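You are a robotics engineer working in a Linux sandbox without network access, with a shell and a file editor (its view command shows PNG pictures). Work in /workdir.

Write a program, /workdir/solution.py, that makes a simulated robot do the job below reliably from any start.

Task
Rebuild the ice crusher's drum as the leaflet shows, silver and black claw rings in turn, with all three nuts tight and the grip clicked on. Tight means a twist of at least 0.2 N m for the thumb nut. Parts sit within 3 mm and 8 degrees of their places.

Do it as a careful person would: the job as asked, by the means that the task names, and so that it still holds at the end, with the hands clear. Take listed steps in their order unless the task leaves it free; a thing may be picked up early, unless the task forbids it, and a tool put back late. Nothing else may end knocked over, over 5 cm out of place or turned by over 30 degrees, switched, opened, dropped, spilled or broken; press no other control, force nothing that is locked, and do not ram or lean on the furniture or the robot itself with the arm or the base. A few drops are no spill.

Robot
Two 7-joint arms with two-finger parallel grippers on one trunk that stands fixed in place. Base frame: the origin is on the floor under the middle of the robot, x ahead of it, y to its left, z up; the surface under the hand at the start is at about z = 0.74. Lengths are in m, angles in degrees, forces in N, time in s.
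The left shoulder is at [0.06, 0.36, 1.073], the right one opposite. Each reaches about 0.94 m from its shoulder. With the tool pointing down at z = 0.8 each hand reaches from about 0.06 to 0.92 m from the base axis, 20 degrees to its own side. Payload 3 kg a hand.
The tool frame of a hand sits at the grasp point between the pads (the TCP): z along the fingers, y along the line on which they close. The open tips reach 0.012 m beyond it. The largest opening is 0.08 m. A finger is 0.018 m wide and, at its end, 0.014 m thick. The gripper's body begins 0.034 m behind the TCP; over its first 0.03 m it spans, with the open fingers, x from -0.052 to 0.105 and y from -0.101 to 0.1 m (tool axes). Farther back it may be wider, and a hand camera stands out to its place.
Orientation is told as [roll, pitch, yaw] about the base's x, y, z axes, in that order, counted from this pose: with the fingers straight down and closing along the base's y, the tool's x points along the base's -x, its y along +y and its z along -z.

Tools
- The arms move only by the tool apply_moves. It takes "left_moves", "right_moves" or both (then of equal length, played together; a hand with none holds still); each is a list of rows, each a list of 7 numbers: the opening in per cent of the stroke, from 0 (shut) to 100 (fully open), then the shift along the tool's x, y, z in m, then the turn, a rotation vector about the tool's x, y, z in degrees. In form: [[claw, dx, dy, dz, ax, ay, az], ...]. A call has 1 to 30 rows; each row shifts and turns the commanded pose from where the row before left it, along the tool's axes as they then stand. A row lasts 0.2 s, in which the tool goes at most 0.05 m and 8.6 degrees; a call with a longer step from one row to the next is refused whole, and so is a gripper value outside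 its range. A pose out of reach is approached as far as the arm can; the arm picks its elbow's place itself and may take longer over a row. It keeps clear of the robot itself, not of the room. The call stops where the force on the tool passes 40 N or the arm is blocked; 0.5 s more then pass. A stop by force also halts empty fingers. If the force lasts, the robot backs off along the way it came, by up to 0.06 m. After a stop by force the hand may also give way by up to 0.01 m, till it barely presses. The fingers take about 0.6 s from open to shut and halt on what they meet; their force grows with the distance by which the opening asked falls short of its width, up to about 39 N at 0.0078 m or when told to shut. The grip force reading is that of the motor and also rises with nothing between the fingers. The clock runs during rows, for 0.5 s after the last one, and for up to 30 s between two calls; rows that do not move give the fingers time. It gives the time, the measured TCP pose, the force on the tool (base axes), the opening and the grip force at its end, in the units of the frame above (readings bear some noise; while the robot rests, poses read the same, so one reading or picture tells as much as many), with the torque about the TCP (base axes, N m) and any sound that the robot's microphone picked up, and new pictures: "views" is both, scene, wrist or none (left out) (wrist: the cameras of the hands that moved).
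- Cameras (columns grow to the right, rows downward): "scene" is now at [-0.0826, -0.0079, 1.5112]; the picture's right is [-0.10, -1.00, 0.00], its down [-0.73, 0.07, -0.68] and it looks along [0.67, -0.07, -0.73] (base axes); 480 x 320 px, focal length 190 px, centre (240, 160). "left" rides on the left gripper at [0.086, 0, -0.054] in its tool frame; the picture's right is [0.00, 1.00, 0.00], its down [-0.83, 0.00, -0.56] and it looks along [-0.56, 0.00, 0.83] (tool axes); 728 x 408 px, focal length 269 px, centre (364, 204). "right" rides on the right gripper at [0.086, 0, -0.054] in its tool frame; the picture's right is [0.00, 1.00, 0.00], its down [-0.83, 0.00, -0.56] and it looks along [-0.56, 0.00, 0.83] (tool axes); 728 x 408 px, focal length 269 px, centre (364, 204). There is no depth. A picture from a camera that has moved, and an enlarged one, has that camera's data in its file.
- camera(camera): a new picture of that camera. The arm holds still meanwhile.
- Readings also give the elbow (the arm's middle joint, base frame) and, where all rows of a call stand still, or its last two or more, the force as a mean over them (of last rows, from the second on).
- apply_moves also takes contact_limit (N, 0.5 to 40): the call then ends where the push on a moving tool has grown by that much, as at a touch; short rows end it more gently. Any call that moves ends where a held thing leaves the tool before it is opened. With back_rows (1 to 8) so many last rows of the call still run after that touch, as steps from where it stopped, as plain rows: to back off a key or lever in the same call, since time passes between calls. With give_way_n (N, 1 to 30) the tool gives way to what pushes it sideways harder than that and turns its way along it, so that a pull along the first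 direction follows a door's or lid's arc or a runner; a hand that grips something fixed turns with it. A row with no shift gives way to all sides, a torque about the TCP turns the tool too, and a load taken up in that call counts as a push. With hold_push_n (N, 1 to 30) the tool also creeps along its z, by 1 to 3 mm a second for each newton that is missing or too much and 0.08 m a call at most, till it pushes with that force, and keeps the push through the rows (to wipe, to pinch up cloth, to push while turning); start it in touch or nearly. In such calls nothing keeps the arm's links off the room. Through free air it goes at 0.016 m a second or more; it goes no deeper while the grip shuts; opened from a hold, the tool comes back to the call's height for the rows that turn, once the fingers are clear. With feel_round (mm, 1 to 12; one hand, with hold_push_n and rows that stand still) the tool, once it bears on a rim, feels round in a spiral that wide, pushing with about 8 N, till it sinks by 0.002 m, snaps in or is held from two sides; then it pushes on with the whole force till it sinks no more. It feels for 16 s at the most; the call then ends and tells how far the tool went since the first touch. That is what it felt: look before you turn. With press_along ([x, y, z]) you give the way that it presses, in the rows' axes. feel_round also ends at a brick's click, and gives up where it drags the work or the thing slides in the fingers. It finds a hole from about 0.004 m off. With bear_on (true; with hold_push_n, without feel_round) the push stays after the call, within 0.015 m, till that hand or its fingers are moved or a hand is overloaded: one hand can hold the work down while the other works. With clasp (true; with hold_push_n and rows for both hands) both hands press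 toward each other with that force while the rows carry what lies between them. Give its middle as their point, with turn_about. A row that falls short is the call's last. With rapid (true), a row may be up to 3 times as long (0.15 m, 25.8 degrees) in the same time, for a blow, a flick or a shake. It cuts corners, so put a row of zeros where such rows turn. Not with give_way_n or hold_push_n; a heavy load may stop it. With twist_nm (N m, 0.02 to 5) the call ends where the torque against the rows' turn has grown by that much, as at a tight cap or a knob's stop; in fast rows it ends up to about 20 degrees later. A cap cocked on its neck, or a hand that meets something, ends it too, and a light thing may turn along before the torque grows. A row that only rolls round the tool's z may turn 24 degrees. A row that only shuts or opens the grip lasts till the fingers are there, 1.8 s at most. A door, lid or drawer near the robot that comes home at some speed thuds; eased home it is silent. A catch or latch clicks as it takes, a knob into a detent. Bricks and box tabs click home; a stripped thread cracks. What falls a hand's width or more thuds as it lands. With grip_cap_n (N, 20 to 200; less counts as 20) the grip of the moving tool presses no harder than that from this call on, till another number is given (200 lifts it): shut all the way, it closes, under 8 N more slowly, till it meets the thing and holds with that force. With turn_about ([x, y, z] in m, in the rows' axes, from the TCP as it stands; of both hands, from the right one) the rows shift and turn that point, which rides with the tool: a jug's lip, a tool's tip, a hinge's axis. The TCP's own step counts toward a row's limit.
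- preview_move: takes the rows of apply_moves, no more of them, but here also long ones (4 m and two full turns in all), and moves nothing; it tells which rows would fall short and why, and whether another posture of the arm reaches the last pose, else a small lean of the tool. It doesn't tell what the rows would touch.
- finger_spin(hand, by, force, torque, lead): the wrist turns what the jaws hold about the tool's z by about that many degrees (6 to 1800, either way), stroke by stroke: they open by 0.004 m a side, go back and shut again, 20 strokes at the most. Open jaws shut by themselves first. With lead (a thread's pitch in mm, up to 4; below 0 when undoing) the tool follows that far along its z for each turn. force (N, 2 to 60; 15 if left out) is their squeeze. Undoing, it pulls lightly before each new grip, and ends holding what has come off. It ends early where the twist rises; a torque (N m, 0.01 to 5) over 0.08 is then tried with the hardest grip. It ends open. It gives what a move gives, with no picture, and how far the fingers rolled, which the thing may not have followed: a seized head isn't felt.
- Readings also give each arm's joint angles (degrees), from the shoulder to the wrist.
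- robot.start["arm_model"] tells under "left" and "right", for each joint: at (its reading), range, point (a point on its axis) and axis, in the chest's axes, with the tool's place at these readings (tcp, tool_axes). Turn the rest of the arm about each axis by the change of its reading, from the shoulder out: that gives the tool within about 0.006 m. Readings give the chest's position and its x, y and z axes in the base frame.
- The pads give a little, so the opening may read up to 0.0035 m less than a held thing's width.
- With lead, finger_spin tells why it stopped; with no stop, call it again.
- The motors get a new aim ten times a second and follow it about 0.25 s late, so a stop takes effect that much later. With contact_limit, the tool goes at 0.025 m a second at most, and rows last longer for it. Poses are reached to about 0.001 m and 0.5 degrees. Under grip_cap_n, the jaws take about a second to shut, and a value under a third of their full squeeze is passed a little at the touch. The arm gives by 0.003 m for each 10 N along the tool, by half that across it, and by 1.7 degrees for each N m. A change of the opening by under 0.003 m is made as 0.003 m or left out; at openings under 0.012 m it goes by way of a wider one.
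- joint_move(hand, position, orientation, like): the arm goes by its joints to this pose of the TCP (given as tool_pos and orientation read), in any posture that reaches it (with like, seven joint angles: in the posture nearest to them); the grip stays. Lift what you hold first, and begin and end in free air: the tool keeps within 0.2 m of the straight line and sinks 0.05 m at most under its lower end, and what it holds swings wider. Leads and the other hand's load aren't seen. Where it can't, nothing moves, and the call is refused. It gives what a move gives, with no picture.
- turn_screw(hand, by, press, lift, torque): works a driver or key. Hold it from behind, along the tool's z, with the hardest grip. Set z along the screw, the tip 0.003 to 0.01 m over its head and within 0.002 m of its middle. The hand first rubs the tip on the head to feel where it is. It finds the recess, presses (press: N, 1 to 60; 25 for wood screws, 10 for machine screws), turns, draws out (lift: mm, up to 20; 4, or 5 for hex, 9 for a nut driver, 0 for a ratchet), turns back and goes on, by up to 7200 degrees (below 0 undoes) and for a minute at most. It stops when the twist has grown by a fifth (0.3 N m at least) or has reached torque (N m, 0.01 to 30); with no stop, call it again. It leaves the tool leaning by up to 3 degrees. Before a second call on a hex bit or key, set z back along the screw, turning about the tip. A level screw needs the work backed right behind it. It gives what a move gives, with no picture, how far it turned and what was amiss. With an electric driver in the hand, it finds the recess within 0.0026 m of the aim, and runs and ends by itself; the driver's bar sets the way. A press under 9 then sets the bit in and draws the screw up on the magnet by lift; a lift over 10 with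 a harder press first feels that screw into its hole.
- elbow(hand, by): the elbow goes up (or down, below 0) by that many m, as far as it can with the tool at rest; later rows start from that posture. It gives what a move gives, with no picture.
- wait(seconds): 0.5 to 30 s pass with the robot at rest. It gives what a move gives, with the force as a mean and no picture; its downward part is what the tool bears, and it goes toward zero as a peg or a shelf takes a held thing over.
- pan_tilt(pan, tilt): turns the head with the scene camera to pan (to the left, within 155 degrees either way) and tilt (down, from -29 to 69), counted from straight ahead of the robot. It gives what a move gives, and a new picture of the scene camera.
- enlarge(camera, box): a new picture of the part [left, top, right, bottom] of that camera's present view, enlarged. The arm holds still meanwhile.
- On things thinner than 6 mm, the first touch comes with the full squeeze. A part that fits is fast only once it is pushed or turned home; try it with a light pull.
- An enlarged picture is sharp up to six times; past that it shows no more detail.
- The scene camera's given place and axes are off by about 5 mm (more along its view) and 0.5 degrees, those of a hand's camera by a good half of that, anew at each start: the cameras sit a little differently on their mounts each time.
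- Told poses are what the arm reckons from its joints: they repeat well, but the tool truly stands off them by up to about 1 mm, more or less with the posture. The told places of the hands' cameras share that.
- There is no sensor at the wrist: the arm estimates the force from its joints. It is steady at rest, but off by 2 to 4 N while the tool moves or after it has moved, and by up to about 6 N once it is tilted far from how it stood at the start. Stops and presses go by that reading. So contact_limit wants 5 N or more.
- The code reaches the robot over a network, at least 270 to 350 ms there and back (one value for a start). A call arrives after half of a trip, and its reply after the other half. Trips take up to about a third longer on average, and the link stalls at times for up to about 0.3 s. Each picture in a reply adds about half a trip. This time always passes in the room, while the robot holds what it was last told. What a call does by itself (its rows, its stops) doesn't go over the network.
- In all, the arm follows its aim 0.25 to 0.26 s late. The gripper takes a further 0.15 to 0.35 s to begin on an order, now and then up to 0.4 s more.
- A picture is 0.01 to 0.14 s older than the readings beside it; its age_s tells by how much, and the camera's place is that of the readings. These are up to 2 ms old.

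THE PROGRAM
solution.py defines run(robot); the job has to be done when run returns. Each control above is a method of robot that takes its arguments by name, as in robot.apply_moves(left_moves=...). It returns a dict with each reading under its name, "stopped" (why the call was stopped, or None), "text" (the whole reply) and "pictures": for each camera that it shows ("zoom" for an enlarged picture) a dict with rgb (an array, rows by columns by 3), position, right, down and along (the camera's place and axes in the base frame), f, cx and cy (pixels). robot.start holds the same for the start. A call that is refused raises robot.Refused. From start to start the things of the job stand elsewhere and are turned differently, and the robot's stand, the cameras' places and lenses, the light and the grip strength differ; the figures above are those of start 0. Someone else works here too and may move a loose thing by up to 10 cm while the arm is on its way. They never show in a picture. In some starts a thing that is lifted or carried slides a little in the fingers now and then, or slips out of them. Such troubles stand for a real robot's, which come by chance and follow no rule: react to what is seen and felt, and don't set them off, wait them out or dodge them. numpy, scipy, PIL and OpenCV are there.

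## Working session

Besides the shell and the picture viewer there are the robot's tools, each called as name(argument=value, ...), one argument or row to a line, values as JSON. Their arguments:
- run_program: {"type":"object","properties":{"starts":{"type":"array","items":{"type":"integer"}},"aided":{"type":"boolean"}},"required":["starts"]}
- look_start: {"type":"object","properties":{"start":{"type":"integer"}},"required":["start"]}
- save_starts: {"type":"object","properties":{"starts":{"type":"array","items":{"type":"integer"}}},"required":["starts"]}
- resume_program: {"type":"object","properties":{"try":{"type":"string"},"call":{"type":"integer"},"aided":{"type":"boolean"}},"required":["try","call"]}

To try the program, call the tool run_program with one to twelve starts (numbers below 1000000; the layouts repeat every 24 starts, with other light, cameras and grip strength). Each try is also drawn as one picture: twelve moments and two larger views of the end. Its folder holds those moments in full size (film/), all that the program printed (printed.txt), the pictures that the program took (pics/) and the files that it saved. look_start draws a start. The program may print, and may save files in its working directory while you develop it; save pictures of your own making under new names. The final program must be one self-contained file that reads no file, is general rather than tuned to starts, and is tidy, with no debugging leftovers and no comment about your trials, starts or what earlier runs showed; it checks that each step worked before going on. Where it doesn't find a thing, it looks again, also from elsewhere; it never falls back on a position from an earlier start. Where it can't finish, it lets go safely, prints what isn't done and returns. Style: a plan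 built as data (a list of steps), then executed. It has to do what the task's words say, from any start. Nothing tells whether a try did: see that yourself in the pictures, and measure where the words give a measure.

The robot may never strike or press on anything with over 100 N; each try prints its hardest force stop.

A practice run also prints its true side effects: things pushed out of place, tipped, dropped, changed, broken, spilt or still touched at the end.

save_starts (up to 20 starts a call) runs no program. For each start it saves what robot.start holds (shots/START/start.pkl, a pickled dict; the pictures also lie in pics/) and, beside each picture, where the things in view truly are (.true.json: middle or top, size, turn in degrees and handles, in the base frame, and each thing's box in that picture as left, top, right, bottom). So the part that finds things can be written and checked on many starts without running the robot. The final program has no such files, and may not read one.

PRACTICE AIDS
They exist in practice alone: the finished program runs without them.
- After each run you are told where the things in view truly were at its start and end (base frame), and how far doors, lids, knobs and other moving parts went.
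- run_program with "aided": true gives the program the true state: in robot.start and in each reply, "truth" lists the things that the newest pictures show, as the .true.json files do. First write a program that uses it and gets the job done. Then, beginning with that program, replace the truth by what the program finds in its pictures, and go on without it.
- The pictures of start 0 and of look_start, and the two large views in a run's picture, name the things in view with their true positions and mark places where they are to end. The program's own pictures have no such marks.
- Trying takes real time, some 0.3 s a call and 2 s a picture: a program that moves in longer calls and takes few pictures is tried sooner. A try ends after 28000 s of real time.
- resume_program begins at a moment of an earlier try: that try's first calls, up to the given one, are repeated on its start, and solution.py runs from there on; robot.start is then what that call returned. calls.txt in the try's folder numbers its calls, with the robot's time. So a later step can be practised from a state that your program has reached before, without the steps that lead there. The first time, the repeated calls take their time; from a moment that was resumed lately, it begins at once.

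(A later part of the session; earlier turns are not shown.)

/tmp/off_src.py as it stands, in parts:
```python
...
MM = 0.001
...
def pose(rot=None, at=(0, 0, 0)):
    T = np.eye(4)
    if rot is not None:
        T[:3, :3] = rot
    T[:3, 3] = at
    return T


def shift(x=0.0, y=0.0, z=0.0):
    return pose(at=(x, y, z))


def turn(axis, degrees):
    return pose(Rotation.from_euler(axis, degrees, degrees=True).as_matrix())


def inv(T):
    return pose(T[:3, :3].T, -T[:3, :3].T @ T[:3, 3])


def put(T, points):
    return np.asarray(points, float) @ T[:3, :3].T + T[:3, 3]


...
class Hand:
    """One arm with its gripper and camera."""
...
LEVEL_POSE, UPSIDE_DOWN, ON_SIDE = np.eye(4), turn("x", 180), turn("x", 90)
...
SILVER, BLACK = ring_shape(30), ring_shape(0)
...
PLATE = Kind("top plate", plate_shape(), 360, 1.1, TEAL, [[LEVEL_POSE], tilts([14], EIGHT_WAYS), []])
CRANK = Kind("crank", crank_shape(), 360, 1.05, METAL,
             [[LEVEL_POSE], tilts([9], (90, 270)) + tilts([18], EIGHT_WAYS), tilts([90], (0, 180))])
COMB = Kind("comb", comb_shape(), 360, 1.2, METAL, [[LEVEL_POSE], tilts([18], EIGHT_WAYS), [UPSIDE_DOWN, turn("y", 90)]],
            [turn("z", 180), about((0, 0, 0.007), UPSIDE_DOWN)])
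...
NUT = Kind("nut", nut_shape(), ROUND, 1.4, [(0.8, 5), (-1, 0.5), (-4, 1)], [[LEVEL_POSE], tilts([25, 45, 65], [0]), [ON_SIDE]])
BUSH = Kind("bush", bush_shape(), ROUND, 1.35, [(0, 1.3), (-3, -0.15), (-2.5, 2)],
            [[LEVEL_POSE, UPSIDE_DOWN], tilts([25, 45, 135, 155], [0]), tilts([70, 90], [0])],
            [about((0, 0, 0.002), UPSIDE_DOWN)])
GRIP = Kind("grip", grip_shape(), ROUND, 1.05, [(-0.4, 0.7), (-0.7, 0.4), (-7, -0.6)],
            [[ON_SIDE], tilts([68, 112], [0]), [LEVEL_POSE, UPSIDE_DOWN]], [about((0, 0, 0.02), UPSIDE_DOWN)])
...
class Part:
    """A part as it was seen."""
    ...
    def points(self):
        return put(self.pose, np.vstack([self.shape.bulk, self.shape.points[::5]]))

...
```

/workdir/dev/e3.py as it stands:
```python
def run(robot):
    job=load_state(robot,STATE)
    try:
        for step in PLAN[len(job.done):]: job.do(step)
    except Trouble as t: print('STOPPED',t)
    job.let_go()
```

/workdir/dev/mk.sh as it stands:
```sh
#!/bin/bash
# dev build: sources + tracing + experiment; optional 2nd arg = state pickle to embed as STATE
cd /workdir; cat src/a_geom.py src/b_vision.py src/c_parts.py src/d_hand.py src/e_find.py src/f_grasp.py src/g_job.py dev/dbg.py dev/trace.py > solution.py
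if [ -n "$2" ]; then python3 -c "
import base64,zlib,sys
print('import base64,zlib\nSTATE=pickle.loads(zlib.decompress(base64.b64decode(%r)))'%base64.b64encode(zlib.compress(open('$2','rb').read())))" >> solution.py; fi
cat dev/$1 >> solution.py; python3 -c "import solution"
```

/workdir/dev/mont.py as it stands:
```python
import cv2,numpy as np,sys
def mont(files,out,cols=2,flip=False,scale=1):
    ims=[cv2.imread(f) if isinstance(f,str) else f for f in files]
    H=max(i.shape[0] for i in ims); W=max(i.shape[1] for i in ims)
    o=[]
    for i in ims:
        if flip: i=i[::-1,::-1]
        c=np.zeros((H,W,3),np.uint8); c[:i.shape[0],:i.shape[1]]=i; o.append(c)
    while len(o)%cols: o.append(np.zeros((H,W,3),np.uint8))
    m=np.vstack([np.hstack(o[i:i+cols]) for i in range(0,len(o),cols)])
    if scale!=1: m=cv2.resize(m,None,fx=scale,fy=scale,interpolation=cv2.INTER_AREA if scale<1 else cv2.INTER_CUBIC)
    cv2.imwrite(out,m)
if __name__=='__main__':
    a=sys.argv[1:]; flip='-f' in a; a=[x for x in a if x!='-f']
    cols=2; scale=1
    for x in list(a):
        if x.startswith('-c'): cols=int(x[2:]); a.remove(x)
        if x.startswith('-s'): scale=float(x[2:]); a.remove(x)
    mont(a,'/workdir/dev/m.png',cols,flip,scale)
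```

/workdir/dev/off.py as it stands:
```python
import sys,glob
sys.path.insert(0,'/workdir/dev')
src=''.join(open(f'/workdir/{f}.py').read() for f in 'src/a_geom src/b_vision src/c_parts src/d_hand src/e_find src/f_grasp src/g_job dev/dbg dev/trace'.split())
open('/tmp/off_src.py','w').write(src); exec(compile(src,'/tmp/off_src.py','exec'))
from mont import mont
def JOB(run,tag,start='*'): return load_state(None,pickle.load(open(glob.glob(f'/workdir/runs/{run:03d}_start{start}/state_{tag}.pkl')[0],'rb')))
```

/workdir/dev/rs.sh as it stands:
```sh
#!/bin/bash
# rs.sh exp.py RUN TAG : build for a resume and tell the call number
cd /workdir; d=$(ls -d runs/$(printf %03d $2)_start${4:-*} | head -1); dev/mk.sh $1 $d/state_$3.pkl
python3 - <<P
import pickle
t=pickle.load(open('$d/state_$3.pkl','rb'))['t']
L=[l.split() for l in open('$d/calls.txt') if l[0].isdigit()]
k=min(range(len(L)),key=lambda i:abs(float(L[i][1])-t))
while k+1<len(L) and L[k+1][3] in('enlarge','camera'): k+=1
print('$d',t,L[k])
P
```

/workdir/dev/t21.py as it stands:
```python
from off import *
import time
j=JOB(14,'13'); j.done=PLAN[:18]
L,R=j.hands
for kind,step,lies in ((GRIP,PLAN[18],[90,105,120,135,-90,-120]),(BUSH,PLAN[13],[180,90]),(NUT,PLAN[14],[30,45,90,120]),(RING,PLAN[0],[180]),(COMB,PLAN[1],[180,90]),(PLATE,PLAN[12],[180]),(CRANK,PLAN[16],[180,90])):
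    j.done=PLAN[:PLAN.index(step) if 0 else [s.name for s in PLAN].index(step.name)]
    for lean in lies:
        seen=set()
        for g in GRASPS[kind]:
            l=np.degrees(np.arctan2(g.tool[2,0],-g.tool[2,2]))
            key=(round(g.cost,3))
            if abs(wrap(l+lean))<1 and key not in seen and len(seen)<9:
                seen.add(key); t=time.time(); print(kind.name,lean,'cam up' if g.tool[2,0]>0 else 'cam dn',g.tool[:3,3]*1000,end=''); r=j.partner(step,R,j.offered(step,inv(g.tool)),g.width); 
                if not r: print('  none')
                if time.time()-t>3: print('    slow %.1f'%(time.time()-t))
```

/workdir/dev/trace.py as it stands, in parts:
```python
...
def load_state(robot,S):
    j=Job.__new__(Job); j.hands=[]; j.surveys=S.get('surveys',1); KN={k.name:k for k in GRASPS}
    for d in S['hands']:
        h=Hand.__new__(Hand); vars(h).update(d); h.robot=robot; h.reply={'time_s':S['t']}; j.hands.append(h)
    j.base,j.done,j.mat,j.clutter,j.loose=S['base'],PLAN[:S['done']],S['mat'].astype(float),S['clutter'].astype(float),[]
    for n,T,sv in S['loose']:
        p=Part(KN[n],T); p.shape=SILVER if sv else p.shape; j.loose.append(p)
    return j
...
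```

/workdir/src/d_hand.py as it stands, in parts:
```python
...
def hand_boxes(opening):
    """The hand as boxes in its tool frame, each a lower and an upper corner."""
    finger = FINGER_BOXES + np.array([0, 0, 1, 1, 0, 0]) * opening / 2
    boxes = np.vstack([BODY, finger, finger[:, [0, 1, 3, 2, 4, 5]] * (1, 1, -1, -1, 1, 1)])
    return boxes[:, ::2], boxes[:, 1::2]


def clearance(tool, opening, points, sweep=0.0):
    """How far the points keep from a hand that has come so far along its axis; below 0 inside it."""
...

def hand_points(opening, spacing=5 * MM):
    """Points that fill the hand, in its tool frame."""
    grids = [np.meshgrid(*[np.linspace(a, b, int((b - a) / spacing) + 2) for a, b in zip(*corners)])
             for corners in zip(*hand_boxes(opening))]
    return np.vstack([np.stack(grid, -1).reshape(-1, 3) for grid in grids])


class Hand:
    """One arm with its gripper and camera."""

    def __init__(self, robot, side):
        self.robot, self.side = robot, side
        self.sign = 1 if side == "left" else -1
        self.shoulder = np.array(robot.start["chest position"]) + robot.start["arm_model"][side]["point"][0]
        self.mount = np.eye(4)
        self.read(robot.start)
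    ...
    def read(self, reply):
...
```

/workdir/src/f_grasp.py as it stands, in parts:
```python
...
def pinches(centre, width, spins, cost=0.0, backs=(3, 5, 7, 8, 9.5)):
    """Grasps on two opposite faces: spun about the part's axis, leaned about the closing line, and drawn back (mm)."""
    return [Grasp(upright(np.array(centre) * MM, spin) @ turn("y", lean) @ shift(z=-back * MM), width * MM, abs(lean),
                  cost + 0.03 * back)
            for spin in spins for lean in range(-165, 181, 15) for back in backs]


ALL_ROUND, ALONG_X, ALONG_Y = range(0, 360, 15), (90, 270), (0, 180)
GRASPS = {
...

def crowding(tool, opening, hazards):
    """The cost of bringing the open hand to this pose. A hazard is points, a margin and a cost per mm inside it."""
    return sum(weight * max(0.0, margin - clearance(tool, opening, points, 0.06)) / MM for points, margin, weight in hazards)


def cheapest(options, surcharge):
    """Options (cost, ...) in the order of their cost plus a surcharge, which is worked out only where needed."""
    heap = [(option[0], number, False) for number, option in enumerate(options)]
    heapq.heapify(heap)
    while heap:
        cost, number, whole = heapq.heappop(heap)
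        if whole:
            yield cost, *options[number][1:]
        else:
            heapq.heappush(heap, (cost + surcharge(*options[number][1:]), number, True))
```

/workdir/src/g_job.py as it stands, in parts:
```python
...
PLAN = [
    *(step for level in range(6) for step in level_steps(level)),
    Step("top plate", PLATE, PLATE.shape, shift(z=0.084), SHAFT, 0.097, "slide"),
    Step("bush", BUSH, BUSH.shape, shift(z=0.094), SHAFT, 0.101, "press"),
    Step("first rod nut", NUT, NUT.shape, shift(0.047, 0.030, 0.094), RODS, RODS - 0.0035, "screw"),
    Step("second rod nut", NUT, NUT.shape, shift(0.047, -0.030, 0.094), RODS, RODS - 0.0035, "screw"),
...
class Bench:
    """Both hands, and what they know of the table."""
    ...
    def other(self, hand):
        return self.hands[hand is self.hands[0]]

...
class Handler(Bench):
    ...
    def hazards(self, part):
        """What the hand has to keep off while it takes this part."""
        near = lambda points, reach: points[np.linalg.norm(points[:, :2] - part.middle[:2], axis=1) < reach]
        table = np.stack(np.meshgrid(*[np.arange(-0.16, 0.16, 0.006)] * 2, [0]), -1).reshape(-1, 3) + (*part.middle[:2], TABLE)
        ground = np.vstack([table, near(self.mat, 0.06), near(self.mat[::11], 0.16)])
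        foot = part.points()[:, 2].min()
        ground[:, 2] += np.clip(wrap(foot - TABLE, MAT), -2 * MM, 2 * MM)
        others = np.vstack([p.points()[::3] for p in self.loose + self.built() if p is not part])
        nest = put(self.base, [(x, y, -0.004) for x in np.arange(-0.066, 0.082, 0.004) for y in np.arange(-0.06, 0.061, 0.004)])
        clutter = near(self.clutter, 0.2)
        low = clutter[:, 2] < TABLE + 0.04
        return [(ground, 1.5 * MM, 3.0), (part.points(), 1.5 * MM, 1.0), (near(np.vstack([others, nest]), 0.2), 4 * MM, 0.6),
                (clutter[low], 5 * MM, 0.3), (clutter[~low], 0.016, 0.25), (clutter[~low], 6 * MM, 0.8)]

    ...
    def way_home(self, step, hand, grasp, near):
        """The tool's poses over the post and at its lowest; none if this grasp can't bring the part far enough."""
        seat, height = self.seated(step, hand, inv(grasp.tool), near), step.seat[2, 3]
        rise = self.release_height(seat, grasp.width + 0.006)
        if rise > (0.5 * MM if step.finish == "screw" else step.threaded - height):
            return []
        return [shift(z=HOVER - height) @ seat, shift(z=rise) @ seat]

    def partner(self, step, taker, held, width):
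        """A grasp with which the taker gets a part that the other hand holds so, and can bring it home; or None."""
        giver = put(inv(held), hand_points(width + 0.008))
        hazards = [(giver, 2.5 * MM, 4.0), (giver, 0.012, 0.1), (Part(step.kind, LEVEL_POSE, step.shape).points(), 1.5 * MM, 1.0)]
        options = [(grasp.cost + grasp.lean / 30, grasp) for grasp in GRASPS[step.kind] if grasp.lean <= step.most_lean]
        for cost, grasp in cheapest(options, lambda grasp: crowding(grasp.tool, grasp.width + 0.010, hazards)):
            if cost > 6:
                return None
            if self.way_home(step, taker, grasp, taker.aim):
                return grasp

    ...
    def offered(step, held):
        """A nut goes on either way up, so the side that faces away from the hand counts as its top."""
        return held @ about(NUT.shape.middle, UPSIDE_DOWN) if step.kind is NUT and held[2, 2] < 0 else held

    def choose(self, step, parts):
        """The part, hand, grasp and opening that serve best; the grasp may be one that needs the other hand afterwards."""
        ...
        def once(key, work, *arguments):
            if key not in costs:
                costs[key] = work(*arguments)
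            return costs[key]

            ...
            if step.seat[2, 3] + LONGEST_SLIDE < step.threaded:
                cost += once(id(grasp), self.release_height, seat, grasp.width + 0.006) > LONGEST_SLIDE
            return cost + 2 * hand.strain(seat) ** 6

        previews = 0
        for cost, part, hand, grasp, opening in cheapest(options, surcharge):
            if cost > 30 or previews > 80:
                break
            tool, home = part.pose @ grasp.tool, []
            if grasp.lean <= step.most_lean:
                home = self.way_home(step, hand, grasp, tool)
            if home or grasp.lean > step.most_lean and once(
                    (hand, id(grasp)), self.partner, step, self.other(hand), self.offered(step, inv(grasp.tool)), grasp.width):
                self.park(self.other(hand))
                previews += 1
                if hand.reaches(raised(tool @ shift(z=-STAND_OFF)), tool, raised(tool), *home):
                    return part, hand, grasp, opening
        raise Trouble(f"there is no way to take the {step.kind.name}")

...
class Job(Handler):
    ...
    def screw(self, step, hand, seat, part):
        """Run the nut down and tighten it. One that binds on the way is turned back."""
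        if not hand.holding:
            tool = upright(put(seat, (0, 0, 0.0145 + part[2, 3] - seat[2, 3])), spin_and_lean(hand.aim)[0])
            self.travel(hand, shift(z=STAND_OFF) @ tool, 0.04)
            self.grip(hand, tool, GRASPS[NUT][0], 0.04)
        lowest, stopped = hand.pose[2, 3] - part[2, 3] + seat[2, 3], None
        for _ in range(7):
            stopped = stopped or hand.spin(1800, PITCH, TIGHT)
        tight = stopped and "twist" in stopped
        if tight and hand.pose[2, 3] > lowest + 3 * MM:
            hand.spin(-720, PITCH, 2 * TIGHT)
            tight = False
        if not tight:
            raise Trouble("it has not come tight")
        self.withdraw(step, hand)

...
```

```bash
cd /workdir && python3 - <<'E'
p='src/d_hand.py'; s=open(p).read()
a=s.index('def hand_points('); b=s.index('class Hand:')
s=s[:a]+'''def hand_points(opening):
    """Points on the faces of the gripper, in its tool frame."""
    faces = []
    for low, high in zip(*hand_boxes(opening)):
        spacing = 4 * MM if low[2] > -0.04 else 8 * MM
        axes = [np.linspace(a, b, int((b - a) / spacing) + 2) for a, b in zip(low, high)]
        grid = np.stack(np.meshgrid(*axes), -1).reshape(-1, 3)
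        faces.append(grid[((grid == low) | (grid == high)).any(1) & (grid[:, 2] > -0.13)])
    return np.vstack(faces)


'''+s[b:]
open(p,'w').write(s)
p='src/f_grasp.py'; s=open(p).read()
a=s.index('def crowding('); b=s.index('def cheapest(')
s=s[:a]+'''def crowding(tool, opening, hazards):
    """The cost of bringing the open hand to this pose. A hazard is points, and for margins (mm) the cost per mm inside."""
    rooms = [(clearance(tool, opening, points, 0.06) / MM, margins) for points, margins in hazards]
    return sum(weight * max(0.0, margin - room) for room, margins in rooms for margin, weight in margins.items())


'''+s[b:]
open(p,'w').write(s)
p='src/g_job.py'; s=open(p).read()
s=s.replace('''        return [(ground, 1.5 * MM, 3.0), (part.points(), 1.5 * MM, 1.0), (near(np.vstack([others, nest]), 0.2), 4 * MM, 0.6),
                (clutter[low], 5 * MM, 0.3), (clutter[~low], 0.016, 0.25), (clutter[~low], 6 * MM, 0.8)]''','''        return [(ground, {1.5: 3.0}), (part.points(), {1.5: 1.0}), (near(np.vstack([others, nest]), 0.2), {4: 0.6}),
                (clutter[low], {5: 0.3}), (clutter[~low], {16: 0.25, 6: 0.8})]''')
s=s.replace('''        hazards = [(giver, 2.5 * MM, 4.0), (giver, 0.012, 0.1), (Part(step.kind, LEVEL_POSE, step.shape).points(), 1.5 * MM, 1.0)]''','''        hazards = [(giver, {2.5: 4.0, 12: 0.1}), (Part(step.kind, LEVEL_POSE, step.shape).points(), {1.5: 1.0})]''')
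s=s.replace('''            tool, home = part.pose @ grasp.tool, []
            if grasp.lean <= step.most_lean:
                home = self.way_home(step, hand, grasp, tool)
            if home or grasp.lean > step.most_lean and once(
                    (hand, id(grasp)), self.partner, step, self.other(hand), self.offered(step, inv(grasp.tool)), grasp.width):
''','''            tool, held = part.pose @ grasp.tool, self.offered(step, inv(grasp.tool))
            if grasp.lean <= step.most_lean:
                serves = home = self.way_home(step, hand, grasp, tool)
            else:
                serves, home = once(tuple(held[:3, 2:].round(4).flat), self.partner, step, self.other(hand), held, grasp.width), []
            if serves:
''')
open(p,'w').write(s)
E
sed -i 's/len(seen)<9/len(seen)<4/' dev/t21.py; cd dev; time timeout 400 python3 -u t21.py
```

```text
grip 90 cam dn [-3.3  0.  13. ]  partner [   0.33    1.25   33.83 -180.    -15.   -105.  ] 15
    slow 4.4
grip 90 cam dn [-5.  0. 13.]  partner [   0.33    1.25   33.83 -180.    -15.   -105.  ] 15
    slow 4.3
grip 90 cam dn [-3.3  0.  20. ]  none
    slow 4.3
grip 90 cam dn [-5.  0. 20.]  none
    slow 4.2
grip 105 cam dn [-3.19  0.   12.15]  partner [  0.   0.  34. 180.   0. -90.] 0
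grip 105 cam dn [-4.83  0.   11.71]  partner [  0.   0.  34. 180.   0. -90.] 0
grip 105 cam dn [-3.19  0.   19.15]  partner [  0.    0.   32.3 180.    0.  -90. ] 0
grip 105 cam dn [-4.83  0.   18.71]  partner [  0.    0.   32.3 180.    0.  -90. ] 0
grip 120 cam dn [-2.86  0.   11.35]  partner [  0.   0.  34. 180.   0. -90.] 0
grip 120 cam dn [-4.33  0.   10.5 ]  partner [  0.   0.  34. 180.   0. -90.] 0
grip 120 cam dn [-2.86  0.   18.35]  partner [  0.    0.   32.3 180.    0.  -90. ] 0
grip 120 cam dn [-4.33  0.   17.5 ]  partner [  0.   0.  18. 180.   0. -90.] 0
grip 135 cam dn [-2.33  0.   10.67]  partner [  0.   0.  34. 180.   0. -90.] 0
grip 135 cam dn [-3.54  0.    9.46]  partner [  0.   0.  34. 180.   0. -90.] 0
grip 135 cam dn [-2.33  0.   17.67]  partner [  0.   0.  34. 180.   0. -90.] 0
grip 135 cam dn [-3.54  0.   16.46]  partner [  0.   0.  34. 180.   0. -90.] 0
grip -90 cam up [ 3.3  0.  13. ]  partner [  -0.83   -1.43   31.86 -180.     30.   -120.  ] 30
    slow 4.0
grip -90 cam up [ 5.  0. 13.]  none
    slow 4.0
grip -90 cam up [ 3.3  0.  20. ]  none
    slow 4.1
grip -90 cam up [ 5.  0. 20.]  none
    slow 4.1
grip -120 cam up [ 2.86  0.   11.35]  partner [  -0.65   -1.12   33.83 -180.     15.   -120.  ] 15
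    slow 4.1
grip -120 cam up [ 4.33  0.   10.5 ]  partner [   0.    0.   34. -180.    0. -135.] 0
    slow 3.1
grip -120 cam up [ 2.86  0.   18.35]  none
    slow 4.2
grip -120 cam up [ 4.33  0.   17.5 ]  none
    slow 4.1
bush 180 cam up [0.  0.  1.5]  partner [  0.    0.   11.5 180.    0.  -90. ] 0
bush 180 cam up [ 0.  0. -1.]  partner [  0.    0.   11.5 180.    0.  -90. ] 0
bush 180 cam up [ 0.  0. -3.]  partner [  0.    0.   11.5 180.    0.  -90. ] 0
bush 90 cam dn [-5.   0.   6.5]  none
bush 90 cam dn [-7.5  0.   6.5]  none
bush 90 cam dn [-9.5  0.   6.5]  none
nut 30 cam dn [-2.5   0.   10.33]  partner [  0.    0.   15.5 180.    0.  -90. ] 0
nut 30 cam dn [-4.    0.   12.93]  partner [  0.    0.   15.5 180.    0.  -90. ] 0
nut 30 cam dn [-4.75  0.   14.23]  partner [  0.   0.  14. 180.   0. -90.] 0
nut 45 cam dn [-3.54  0.    9.54]  partner [  0.    0.   15.5 180.    0.  -90. ] 0
nut 45 cam dn [-5.66  0.   11.66]  partner [  0.   0.  14. 180.   0. -90.] 0
nut 45 cam dn [-6.72  0.   12.72]  partner [  0.    0.   15.5 180.    0.  -90. ] 0
nut 90 cam dn [-5.  0.  6.]  none
nut 90 cam dn [-8.  0.  6.]  none
nut 90 cam dn [-9.5  0.   6. ]  none
nut 120 cam dn [-4.33  0.    3.5 ]  partner [  0.    0.   15.5 180.    0.  -90. ] 0
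nut 120 cam dn [-6.93  0.    2.  ]  partner [  0.   0.  14. 180.   0. -90.] 0
nut 120 cam dn [-8.23  0.    1.25]  partner [  0.   0.  14. 180.   0. -90.] 0
ring 180 cam up [0.  0.  4.5]  partner [  0.    0.   18.5 180.    0.  -60. ] 0
ring 180 cam up [0.  0.  3.5]  partner [  0.    0.   18.5 180.    0.  -60. ] 0
ring 180 cam up [0.  0.  4.5]  partner [  0.    0.   18.5 180.    0.  -90. ] 0
ring 180 cam up [0.  0.  3.5]  partner [  0.    0.   18.5 180.    0.  -90. ] 0
comb 180 cam up [  0. -22.   4.]  partner [  0.  27.  10. 180.   0. -90.] 0
comb 180 cam up [  0. -22.   2.]  partner [  0.  27.  10. 180.   0. -90.] 0
comb 180 cam up [  0. -22.   0.]  partner [  0.  27.  10. 180.   0. -90.] 0
comb 180 cam up [  0. -22.  -1.]  partner [  0.  27.  10. 180.   0. -90.] 0
comb 90 cam dn [ -0. -25.   7.]  partner [  0.  27.  10. 180.   0.  90.] 0
comb 90 cam dn [ -0. -27.   7.]  partner [  0.  27.  10. 180.   0.  90.] 0
comb 90 cam dn [ -0. -29.   7.]  partner [  0.  27.  10. 180.   0.  90.] 0
comb 90 cam dn [ -0. -30.   7.]  partner [  0.  27.  10. 180.   0.  90.] 0
top plate 180 cam up [22.  0.  2.]  partner [  0.   0.   8. 180.   0. 180.] 0
top plate 180 cam up [22.  0.  0.]  partner [  0.   0.   8. 180.   0. 180.] 0
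top plate 180 cam up [22.  0. -2.]  partner [  0.   0.   8. 180.   0. 180.] 0
top plate 180 cam up [22.  0. -3.]  partner [  0.   0.   8. 180.   0. 180.] 0
crank 180 cam up [-30.    0.    1.5]  partner [  0.   0.  14. 180.   0. 180.] 0
crank 180 cam up [-30.    0.   -0.5]  partner [  0.   0.  14. 180.   0. 180.] 0
crank 180 cam up [-30.    0.   -2.5]  partner [  0.   0.  14. 180.   0. 180.] 0
crank 180 cam up [-30.    0.   -3.5]  partner [  0.   0.  14. 180.   0. 180.] 0
crank 90 cam dn [-33.    0.    4.5]  partner [  0.   0.  14. 180.   0.  -0.] 0
crank 90 cam dn [-35.    0.    4.5]  partner [  0.   0.  14. 180.   0.  -0.] 0
crank 90 cam dn [-37.    0.    4.5]  partner [  0.   0.  14. 180.   0.  -0.] 0
crank 90 cam dn [-38.    0.    4.5]  partner [  0.   0.  14. 180.   0.  -0.] 0
real	1m21.175s
user	1m20.615s
sys	0m0.118s
```

```bash
cd /workdir && python3 - <<'E'
p='src/f_grasp.py'; s=open(p).read()
a=s.index('ALL_ROUND, ALONG_X'); b=s.index('def crowding(')
s=s[:a]+'''def ring_grasps(phase):
    """By the hub's flats or corners, or across the tips of two claws where the ring lies upside down."""
    by_claws = pinches((0, 0, 2.5), 68, range(phase + 14, phase + 374, 60), 0, (3, 6))
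    return (pinches((0, 0, 11.5), 26, range(30, 360, 60), 0, (7, 8)) + pinches((0, 0, 11.5), 26, range(0, 360, 60), 0.6, (7, 8))
            + [grasp for grasp in by_claws if grasp.lean > 120])


ALL_ROUND, ALONG_X, ALONG_Y = range(0, 360, 15), (90, 270), (0, 180)
GRASPS = {
    SILVER: ring_grasps(30),
    BLACK: ring_grasps(0),
    COMB.shape: (pinches((0, -22, 7), 16, ALONG_X) + pinches((0, 27, 7), 16, ALONG_X, 0.3)
                 + pinches((0, -28, 7), 16, ALONG_X, 0.5) + pinches((0, 0, 7), 76, ALONG_Y, 2.0)),
    PLATE.shape: (pinches((22, 0, 5), 40, ALONG_Y) + pinches((0, 0, 5), 40, ALONG_Y, 0.5)
                  + pinches((47, 30, 5), 18, ALONG_X, 1.0) + pinches((47, -30, 5), 18, ALONG_X, 1.0)),
    BUSH.shape: pinches((0, 0, 6.5), 28, ALL_ROUND, backs=(5, 7.5, 9.5)),
    NUT.shape: pinches((0, 0, 6), 26.7, ALL_ROUND, backs=(5, 8, 9.5)),
    CRANK.shape: (pinches((-30, 0, 4.5), 15.4, ALONG_Y) + pinches((-50, 0, 4.5), 16.2, ALONG_Y, 0.4)
                  + pinches((0, 0, 9), 24, ALL_ROUND, 0.6, (5, 8))),
    GRIP.shape: (pinches((0, 0, 12), 22, ALL_ROUND, backs=(3.3, 5)) + pinches((0, 0, 20), 22, ALL_ROUND, 0.3, (3.3, 5))
                 + pinches((0, 0, 29), 22, ALL_ROUND, 0.1, (3.3, 5, 7.5))),
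}


'''+s[b:]
open(p,'w').write(s)
p='src/g_job.py'; s=open(p).read()
s=s.replace("GRASPS[step.kind]","GRASPS[step.shape]").replace("GRASPS[NUT][0]","GRASPS[step.shape][0]")
open(p,'w').write(s)
p='dev/trace.py'; s=open(p).read()
s=s.replace("KN={k.name:k for k in GRASPS}","KN={s.kind.name:s.kind for s in PLAN}")
open(p,'w').write(s)
E
cat > dev/t23.py <<'E'
from off import *
import time
j=JOB(14,'13')
Hand.reaches=lambda *a:True; Bench.park=lambda *a:None
names=[s.name for s in PLAN]
for name,lies in (('grip',[90]),('bush',[180,90,45]),('first rod nut',[30,45,60,90]),('silver ring 1',[180,158]),('black ring 2',[180]),('comb 1',[0,180,'y90']),('top plate',[180]),('crank',[90])):
    k=names.index(name); step=PLAN[k]; j.done=PLAN[:k]
    for lie in lies:
        T=turn('z',20)@(turn('x',lie) if lie!='y90' else turn('y',90)); T=shift(0.6,0.2,0.752-put(T,step.shape.points)[:,2].min())@T
        p=Part(step.kind,T,step.shape); j.loose=[p]; t=time.time(); print('==',name,lie)
        try: j.choose(step,[p])
        except Trouble as e: print(e)
        print('   t %.1f'%(time.time()-t))
E
cd dev; time timeout 500 python3 -u t23.py
```

```text
== grip 90
  partner [  0.    0.   36.5 180.    0.  180. ] 0
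490s grip: left at [604.1  188.72 766.3 ] spin -70 [-0.  0.] in part [ 0.   3.3 12. ] lean 90 open 34 crowd 0.0
   t 3.1
== bush 180
  partner [  0.    0.   11.5 180.    0.  -15. ] 0
490s bush: left at [600. 200. 766.] spin -55 [-0. -0.] in part [-0. -0. -1.] lean 180 open 40 crowd 0.0
   t 0.4
== bush 90
  partner [  0.   0.  16. 180.   0. 180.] 0
490s bush: left at [601.78 195.11 770.83] spin -70 [-14.1   -5.13] in part [0.   4.83 5.21] lean 105 open 40 crowd 0.0
   t 7.8
== bush 45
490s bush: left at [602.01 194.46 774.15] spin -70 [14.1   5.13] in part [ 0.    2.5  10.83] lean 30 open 40 crowd 0.0
   t 0.2
== first rod nut 30
490s first rod nut: left at [602.39 193.42 770.4 ] spin -70 [28.19 10.26] in part [ 0.  0. 14.] lean 0 open 39 crowd 0.0
   t 0.5
== first rod nut 45
490s first rod nut: left at [603.39 190.7  770.81] spin -70 [42.29 15.39] in part [ 0.  0. 14.] lean 0 open 39 crowd 0.0
   t 0.5
== first rod nut 60
  partner [  0.    0.   15.5 180.    0.  180. ] 0
490s first rod nut: left at [602.22 193.9  771.12] spin -70 [14.1   5.13] in part [0.   3.54 9.54] lean 45 open 39 crowd 0.0
   t 1.5
== first rod nut 90
  partner [  0.    0.   15.5 180.    0.  180. ] 0
490s first rod nut: left at [601.61 195.58 770.53] spin -70 [-14.1   -5.13] in part [0.   4.83 4.71] lean 105 open 39 crowd 0.0
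   t 1.8
== silver ring 1 180
  partner [  0.    0.   18.5 180.    0.   30. ] 0
490s silver ring 1: left at [600.  200.  766.5] spin -84 [-0. -0.] in part [ 0.  -0.  -0.5] lean 180 open 80 crowd 0.0
   t 0.1
== silver ring 1 158
  partner [  0.    0.   18.5 180.    0.   30. ] 0
490s silver ring 1: left at [599.7  199.72 773.25] spin -83 [-5.74 -5.92] in part [-0.38  1.51 -3.3 ] lean 165 open 80 crowd 0.0
   t 0.2
== black ring 2 180
  partner [  0.    0.   18.5 180.    0.  -30. ] 0
490s black ring 2: left at [600.  200.  766.5] spin -54 [-0. -0.] in part [-0.  -0.  -0.5] lean 180 open 80 crowd 0.0
   t 0.2
== comb 1 0
490s comb 1: left at [590.77 225.37 767.  ] spin -70 [ 0. -0.] in part [ 0. 27. 15.] lean 0 open 28 crowd 0.0
   t 0.6
== comb 1 180
  partner [  0.  27.  10. 180.   0. -90.] 0
490s comb 1: left at [592.48 220.67 766.  ] spin -70 [-0. -0.] in part [ -0. -22.   0.] lean 180 open 28 crowd 0.0
   t 0.2
== comb 1 y90
  partner [   0.     29.46   16.18 -180.    -15.    -90.  ] 15
490s comb 1: left at [606.58 202.39 768.  ] spin 20 [ 0. -0.] in part [-8.  0.  7.] lean 90 open 80 crowd 0.0
   t 2.4
== top plate 180
  partner [  0.   0.   8. 180.   0.  -0.] 0
490s top plate: left at [620.67 207.52 766.5 ] spin 20 [-0. -0.] in part [22.   0.  -4.5] lean 180 open 52 crowd 0.0
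   t 1.0
== crank 90
  partner [  0.   0.  17. 180.   0. 180.] 0
490s crank: left at [602.64 192.76 768.83] spin -70 [-14.1   -5.13] in part [0.   4.83 7.71] lean 105 open 36 crowd 7.9
   t 18.9
real	0m40.214s
user	0m40.330s
sys	0m0.072s
```

```bash
cd /workdir && dev/rs.sh e3.py 14 13
```

```text
runs/014_start4 490.4 ['253', '490.7', 's', 'enlarge']
```

resume_program(
  try="014_start4",
  call=253,
  aided=true,
)

```text
start 4: the program ran to its end; ended at 2089 s after 435 calls; force stops 4, the hardest at 57 N; side effects: none; picture: runs/017_start4/film.png
truly, at the start (base frame, m): silver claw ring middle [0.554, 0.28, 0.759], turned -33.0 degrees; comb piece middle [0.562, -0.259, 0.759], turned -87.0 degrees; black claw ring middle [0.651, 0.09, 0.759], turned 109.0 degrees; comb piece middle [0.564, -0.331, 0.759], turned -94.0 degrees; silver claw ring middle [0.784, 0.301, 0.759], turned 130.0 degrees; comb piece middle [0.464, -0.312, 0.747], turned 55.0 degrees; black claw ring middle [0.524, 0.162, 0.759], turned 63.0 degrees; comb piece middle [0.668, -0.331, 0.759], turned -88.0 degrees; silver claw ring middle [0.78, 0.193, 0.759], turned -99.0 degrees; comb piece middle [0.772, -0.259, 0.759], turned -86.0 degrees; black claw ring middle [0.668, 0.189, 0.759], turned 93.0 degrees; comb piece middle [0.774, -0.331, 0.759], turned -93.0 degrees; top plate middle [0.763, -0.179, 0.757], turned -90.0 degrees; brass bush middle [0.469, -0.086, 0.751], turned -117.0 degrees; crank arm middle [0.513, 0.01, 0.766], turned -133.0 degrees; thumb nut middle [0.584, -0.143, 0.758], turned 3.0 degrees
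truly, at the end (base frame, m): silver claw ring middle [0.709, -0.036, 0.801], turned -150.0 degrees; comb piece middle [0.707, -0.072, 0.801], turned -91.0 degrees; black claw ring middle [0.708, -0.036, 0.815], turned 90.0 degrees; comb piece middle [0.707, -0.072, 0.829], turned -90.0 degrees; silver claw ring middle [0.708, -0.036, 0.829], turned -30.0 degrees; comb piece middle [0.707, -0.072, 0.815], turned -90.0 degrees; black claw ring middle [0.708, -0.036, 0.843], turned 89.0 degrees; comb piece middle [0.707, -0.071, 0.843], turned -91.0 degrees; silver claw ring middle [0.708, -0.035, 0.773], turned -90.0 degrees; comb piece middle [0.708, -0.072, 0.773], turned -91.0 degrees; black claw ring middle [0.708, -0.036, 0.787], turned 89.0 degrees; comb piece middle [0.708, -0.072, 0.787], turned -91.0 degrees; top plate middle [0.708, -0.054, 0.855], turned -91.0 degrees; brass bush middle [0.708, -0.035, 0.862], turned -117.0 degrees; crank arm middle [0.71, 0.003, 0.888], turned -93.0 degrees; thumb nut middle [0.678, -0.083, 0.866], turned 164.0 degrees
 1804s [707.79 -36.63 765.49   0.     0.   -90.28] grip:0
  partner [  0.    0.   36.5 180.    0.   30. ] 0
  partner [  0.    0.   36.5 180.    0.  -15. ] 0
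  partner [  0.    0.   36.5 180.    0.  -15. ] 0
  partner [  3.25  -1.88  35.5  180.   -30.   150.  ] 30
  partner [   0.     0.    36.5  180.     0.  -150. ] 0
  partner [  0.    0.   36.5 180.    0.  -15. ] 0
  partner [  0.    0.   36.5 180.    0.  -15. ] 0
  partner [  1.68  -0.97  36.24 180.    15.   -30.  ] 15
  partner [  0.    0.   36.5 180.    0.  -15. ] 0
  partner [  3.25  -1.88  35.5  180.   -30.   150.  ] 30
  partner [ -1.94   0.    36.24 180.   -15.    -0.  ] 15
  partner [  0.    0.   36.5 180.    0.  165. ] 0
1888s grip: left at [764.59  55.01 766.75] spin -79 [-13.38 -12.89] in part [ 1.25  4.67 10.71] lean 105 open 29 crowd 21.7
   ! l 1892s [751.1  68.9 848.8] F [2.6 3.6 2. ] w 44.9 stops so far: 3, the hardest at 57 N stopped in row 18 (left hand): the force on the tool passed its limit at 48 N (the readings are from after the stop); the commanded pose is now the measured one
grip: the left hand was stopped on its way: stopped in row 18 (left hand): the force on the tool passed its limit at 48 N (the readings are from after the stop); the commanded pose is now the measured one
  base 0.54 [707.52 -36.36 765.32   0.07   0.1  -90.07]
  base 0.76 [707.43 -36.22 872.8   -1.11   0.98 -92.76]
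  check 0.16 [-0.01  0.    0.64  0.98  0.47  0.03]
survey 1949s [707.45 -36.47 765.31   0.     0.   -90.07] 
grip: no grip for it is to be seen
  base 0.42 [707.55 -36.68 765.62  -0.01  -0.02 -90.27]
  base 0.76 [707.52 -36.61 873.14  -0.35   0.79 -92.69]
  check 0.16 [ 0.13 -0.34  2.68  0.55  0.03 -0.11]
survey 2035s [707.55 -36.65 765.62   0.     0.   -90.27] grip:-1
  partner [  3.75   0.    35.5  180.   -30.   180.  ] 30
  partner [   0.     0.    36.5 -180.     0.  -165. ] 0
2035s grip: right at [767.24  51.17 766.82] spin 104 [17.41  3.11] in part [-1.87  7.   27.06] lean 105 open 34 crowd 22.6
   ! r 2074s [769.4  33.4 854.7] F [0.6 0.4 2.8] w 44.9 stops so far: 4, the hardest at 57 N stopped in row 21 (right hand): the force on the tool passed its limit at 54 N (the readings are from after the stop); the commanded pose is now the measured one
grip: the right hand was stopped on its way: stopped in row 21 (right hand): the force on the tool passed its limit at 54 N (the readings are from after the stop); the commanded pose is now the measured one
STOPPED the grip could not be put in place
```

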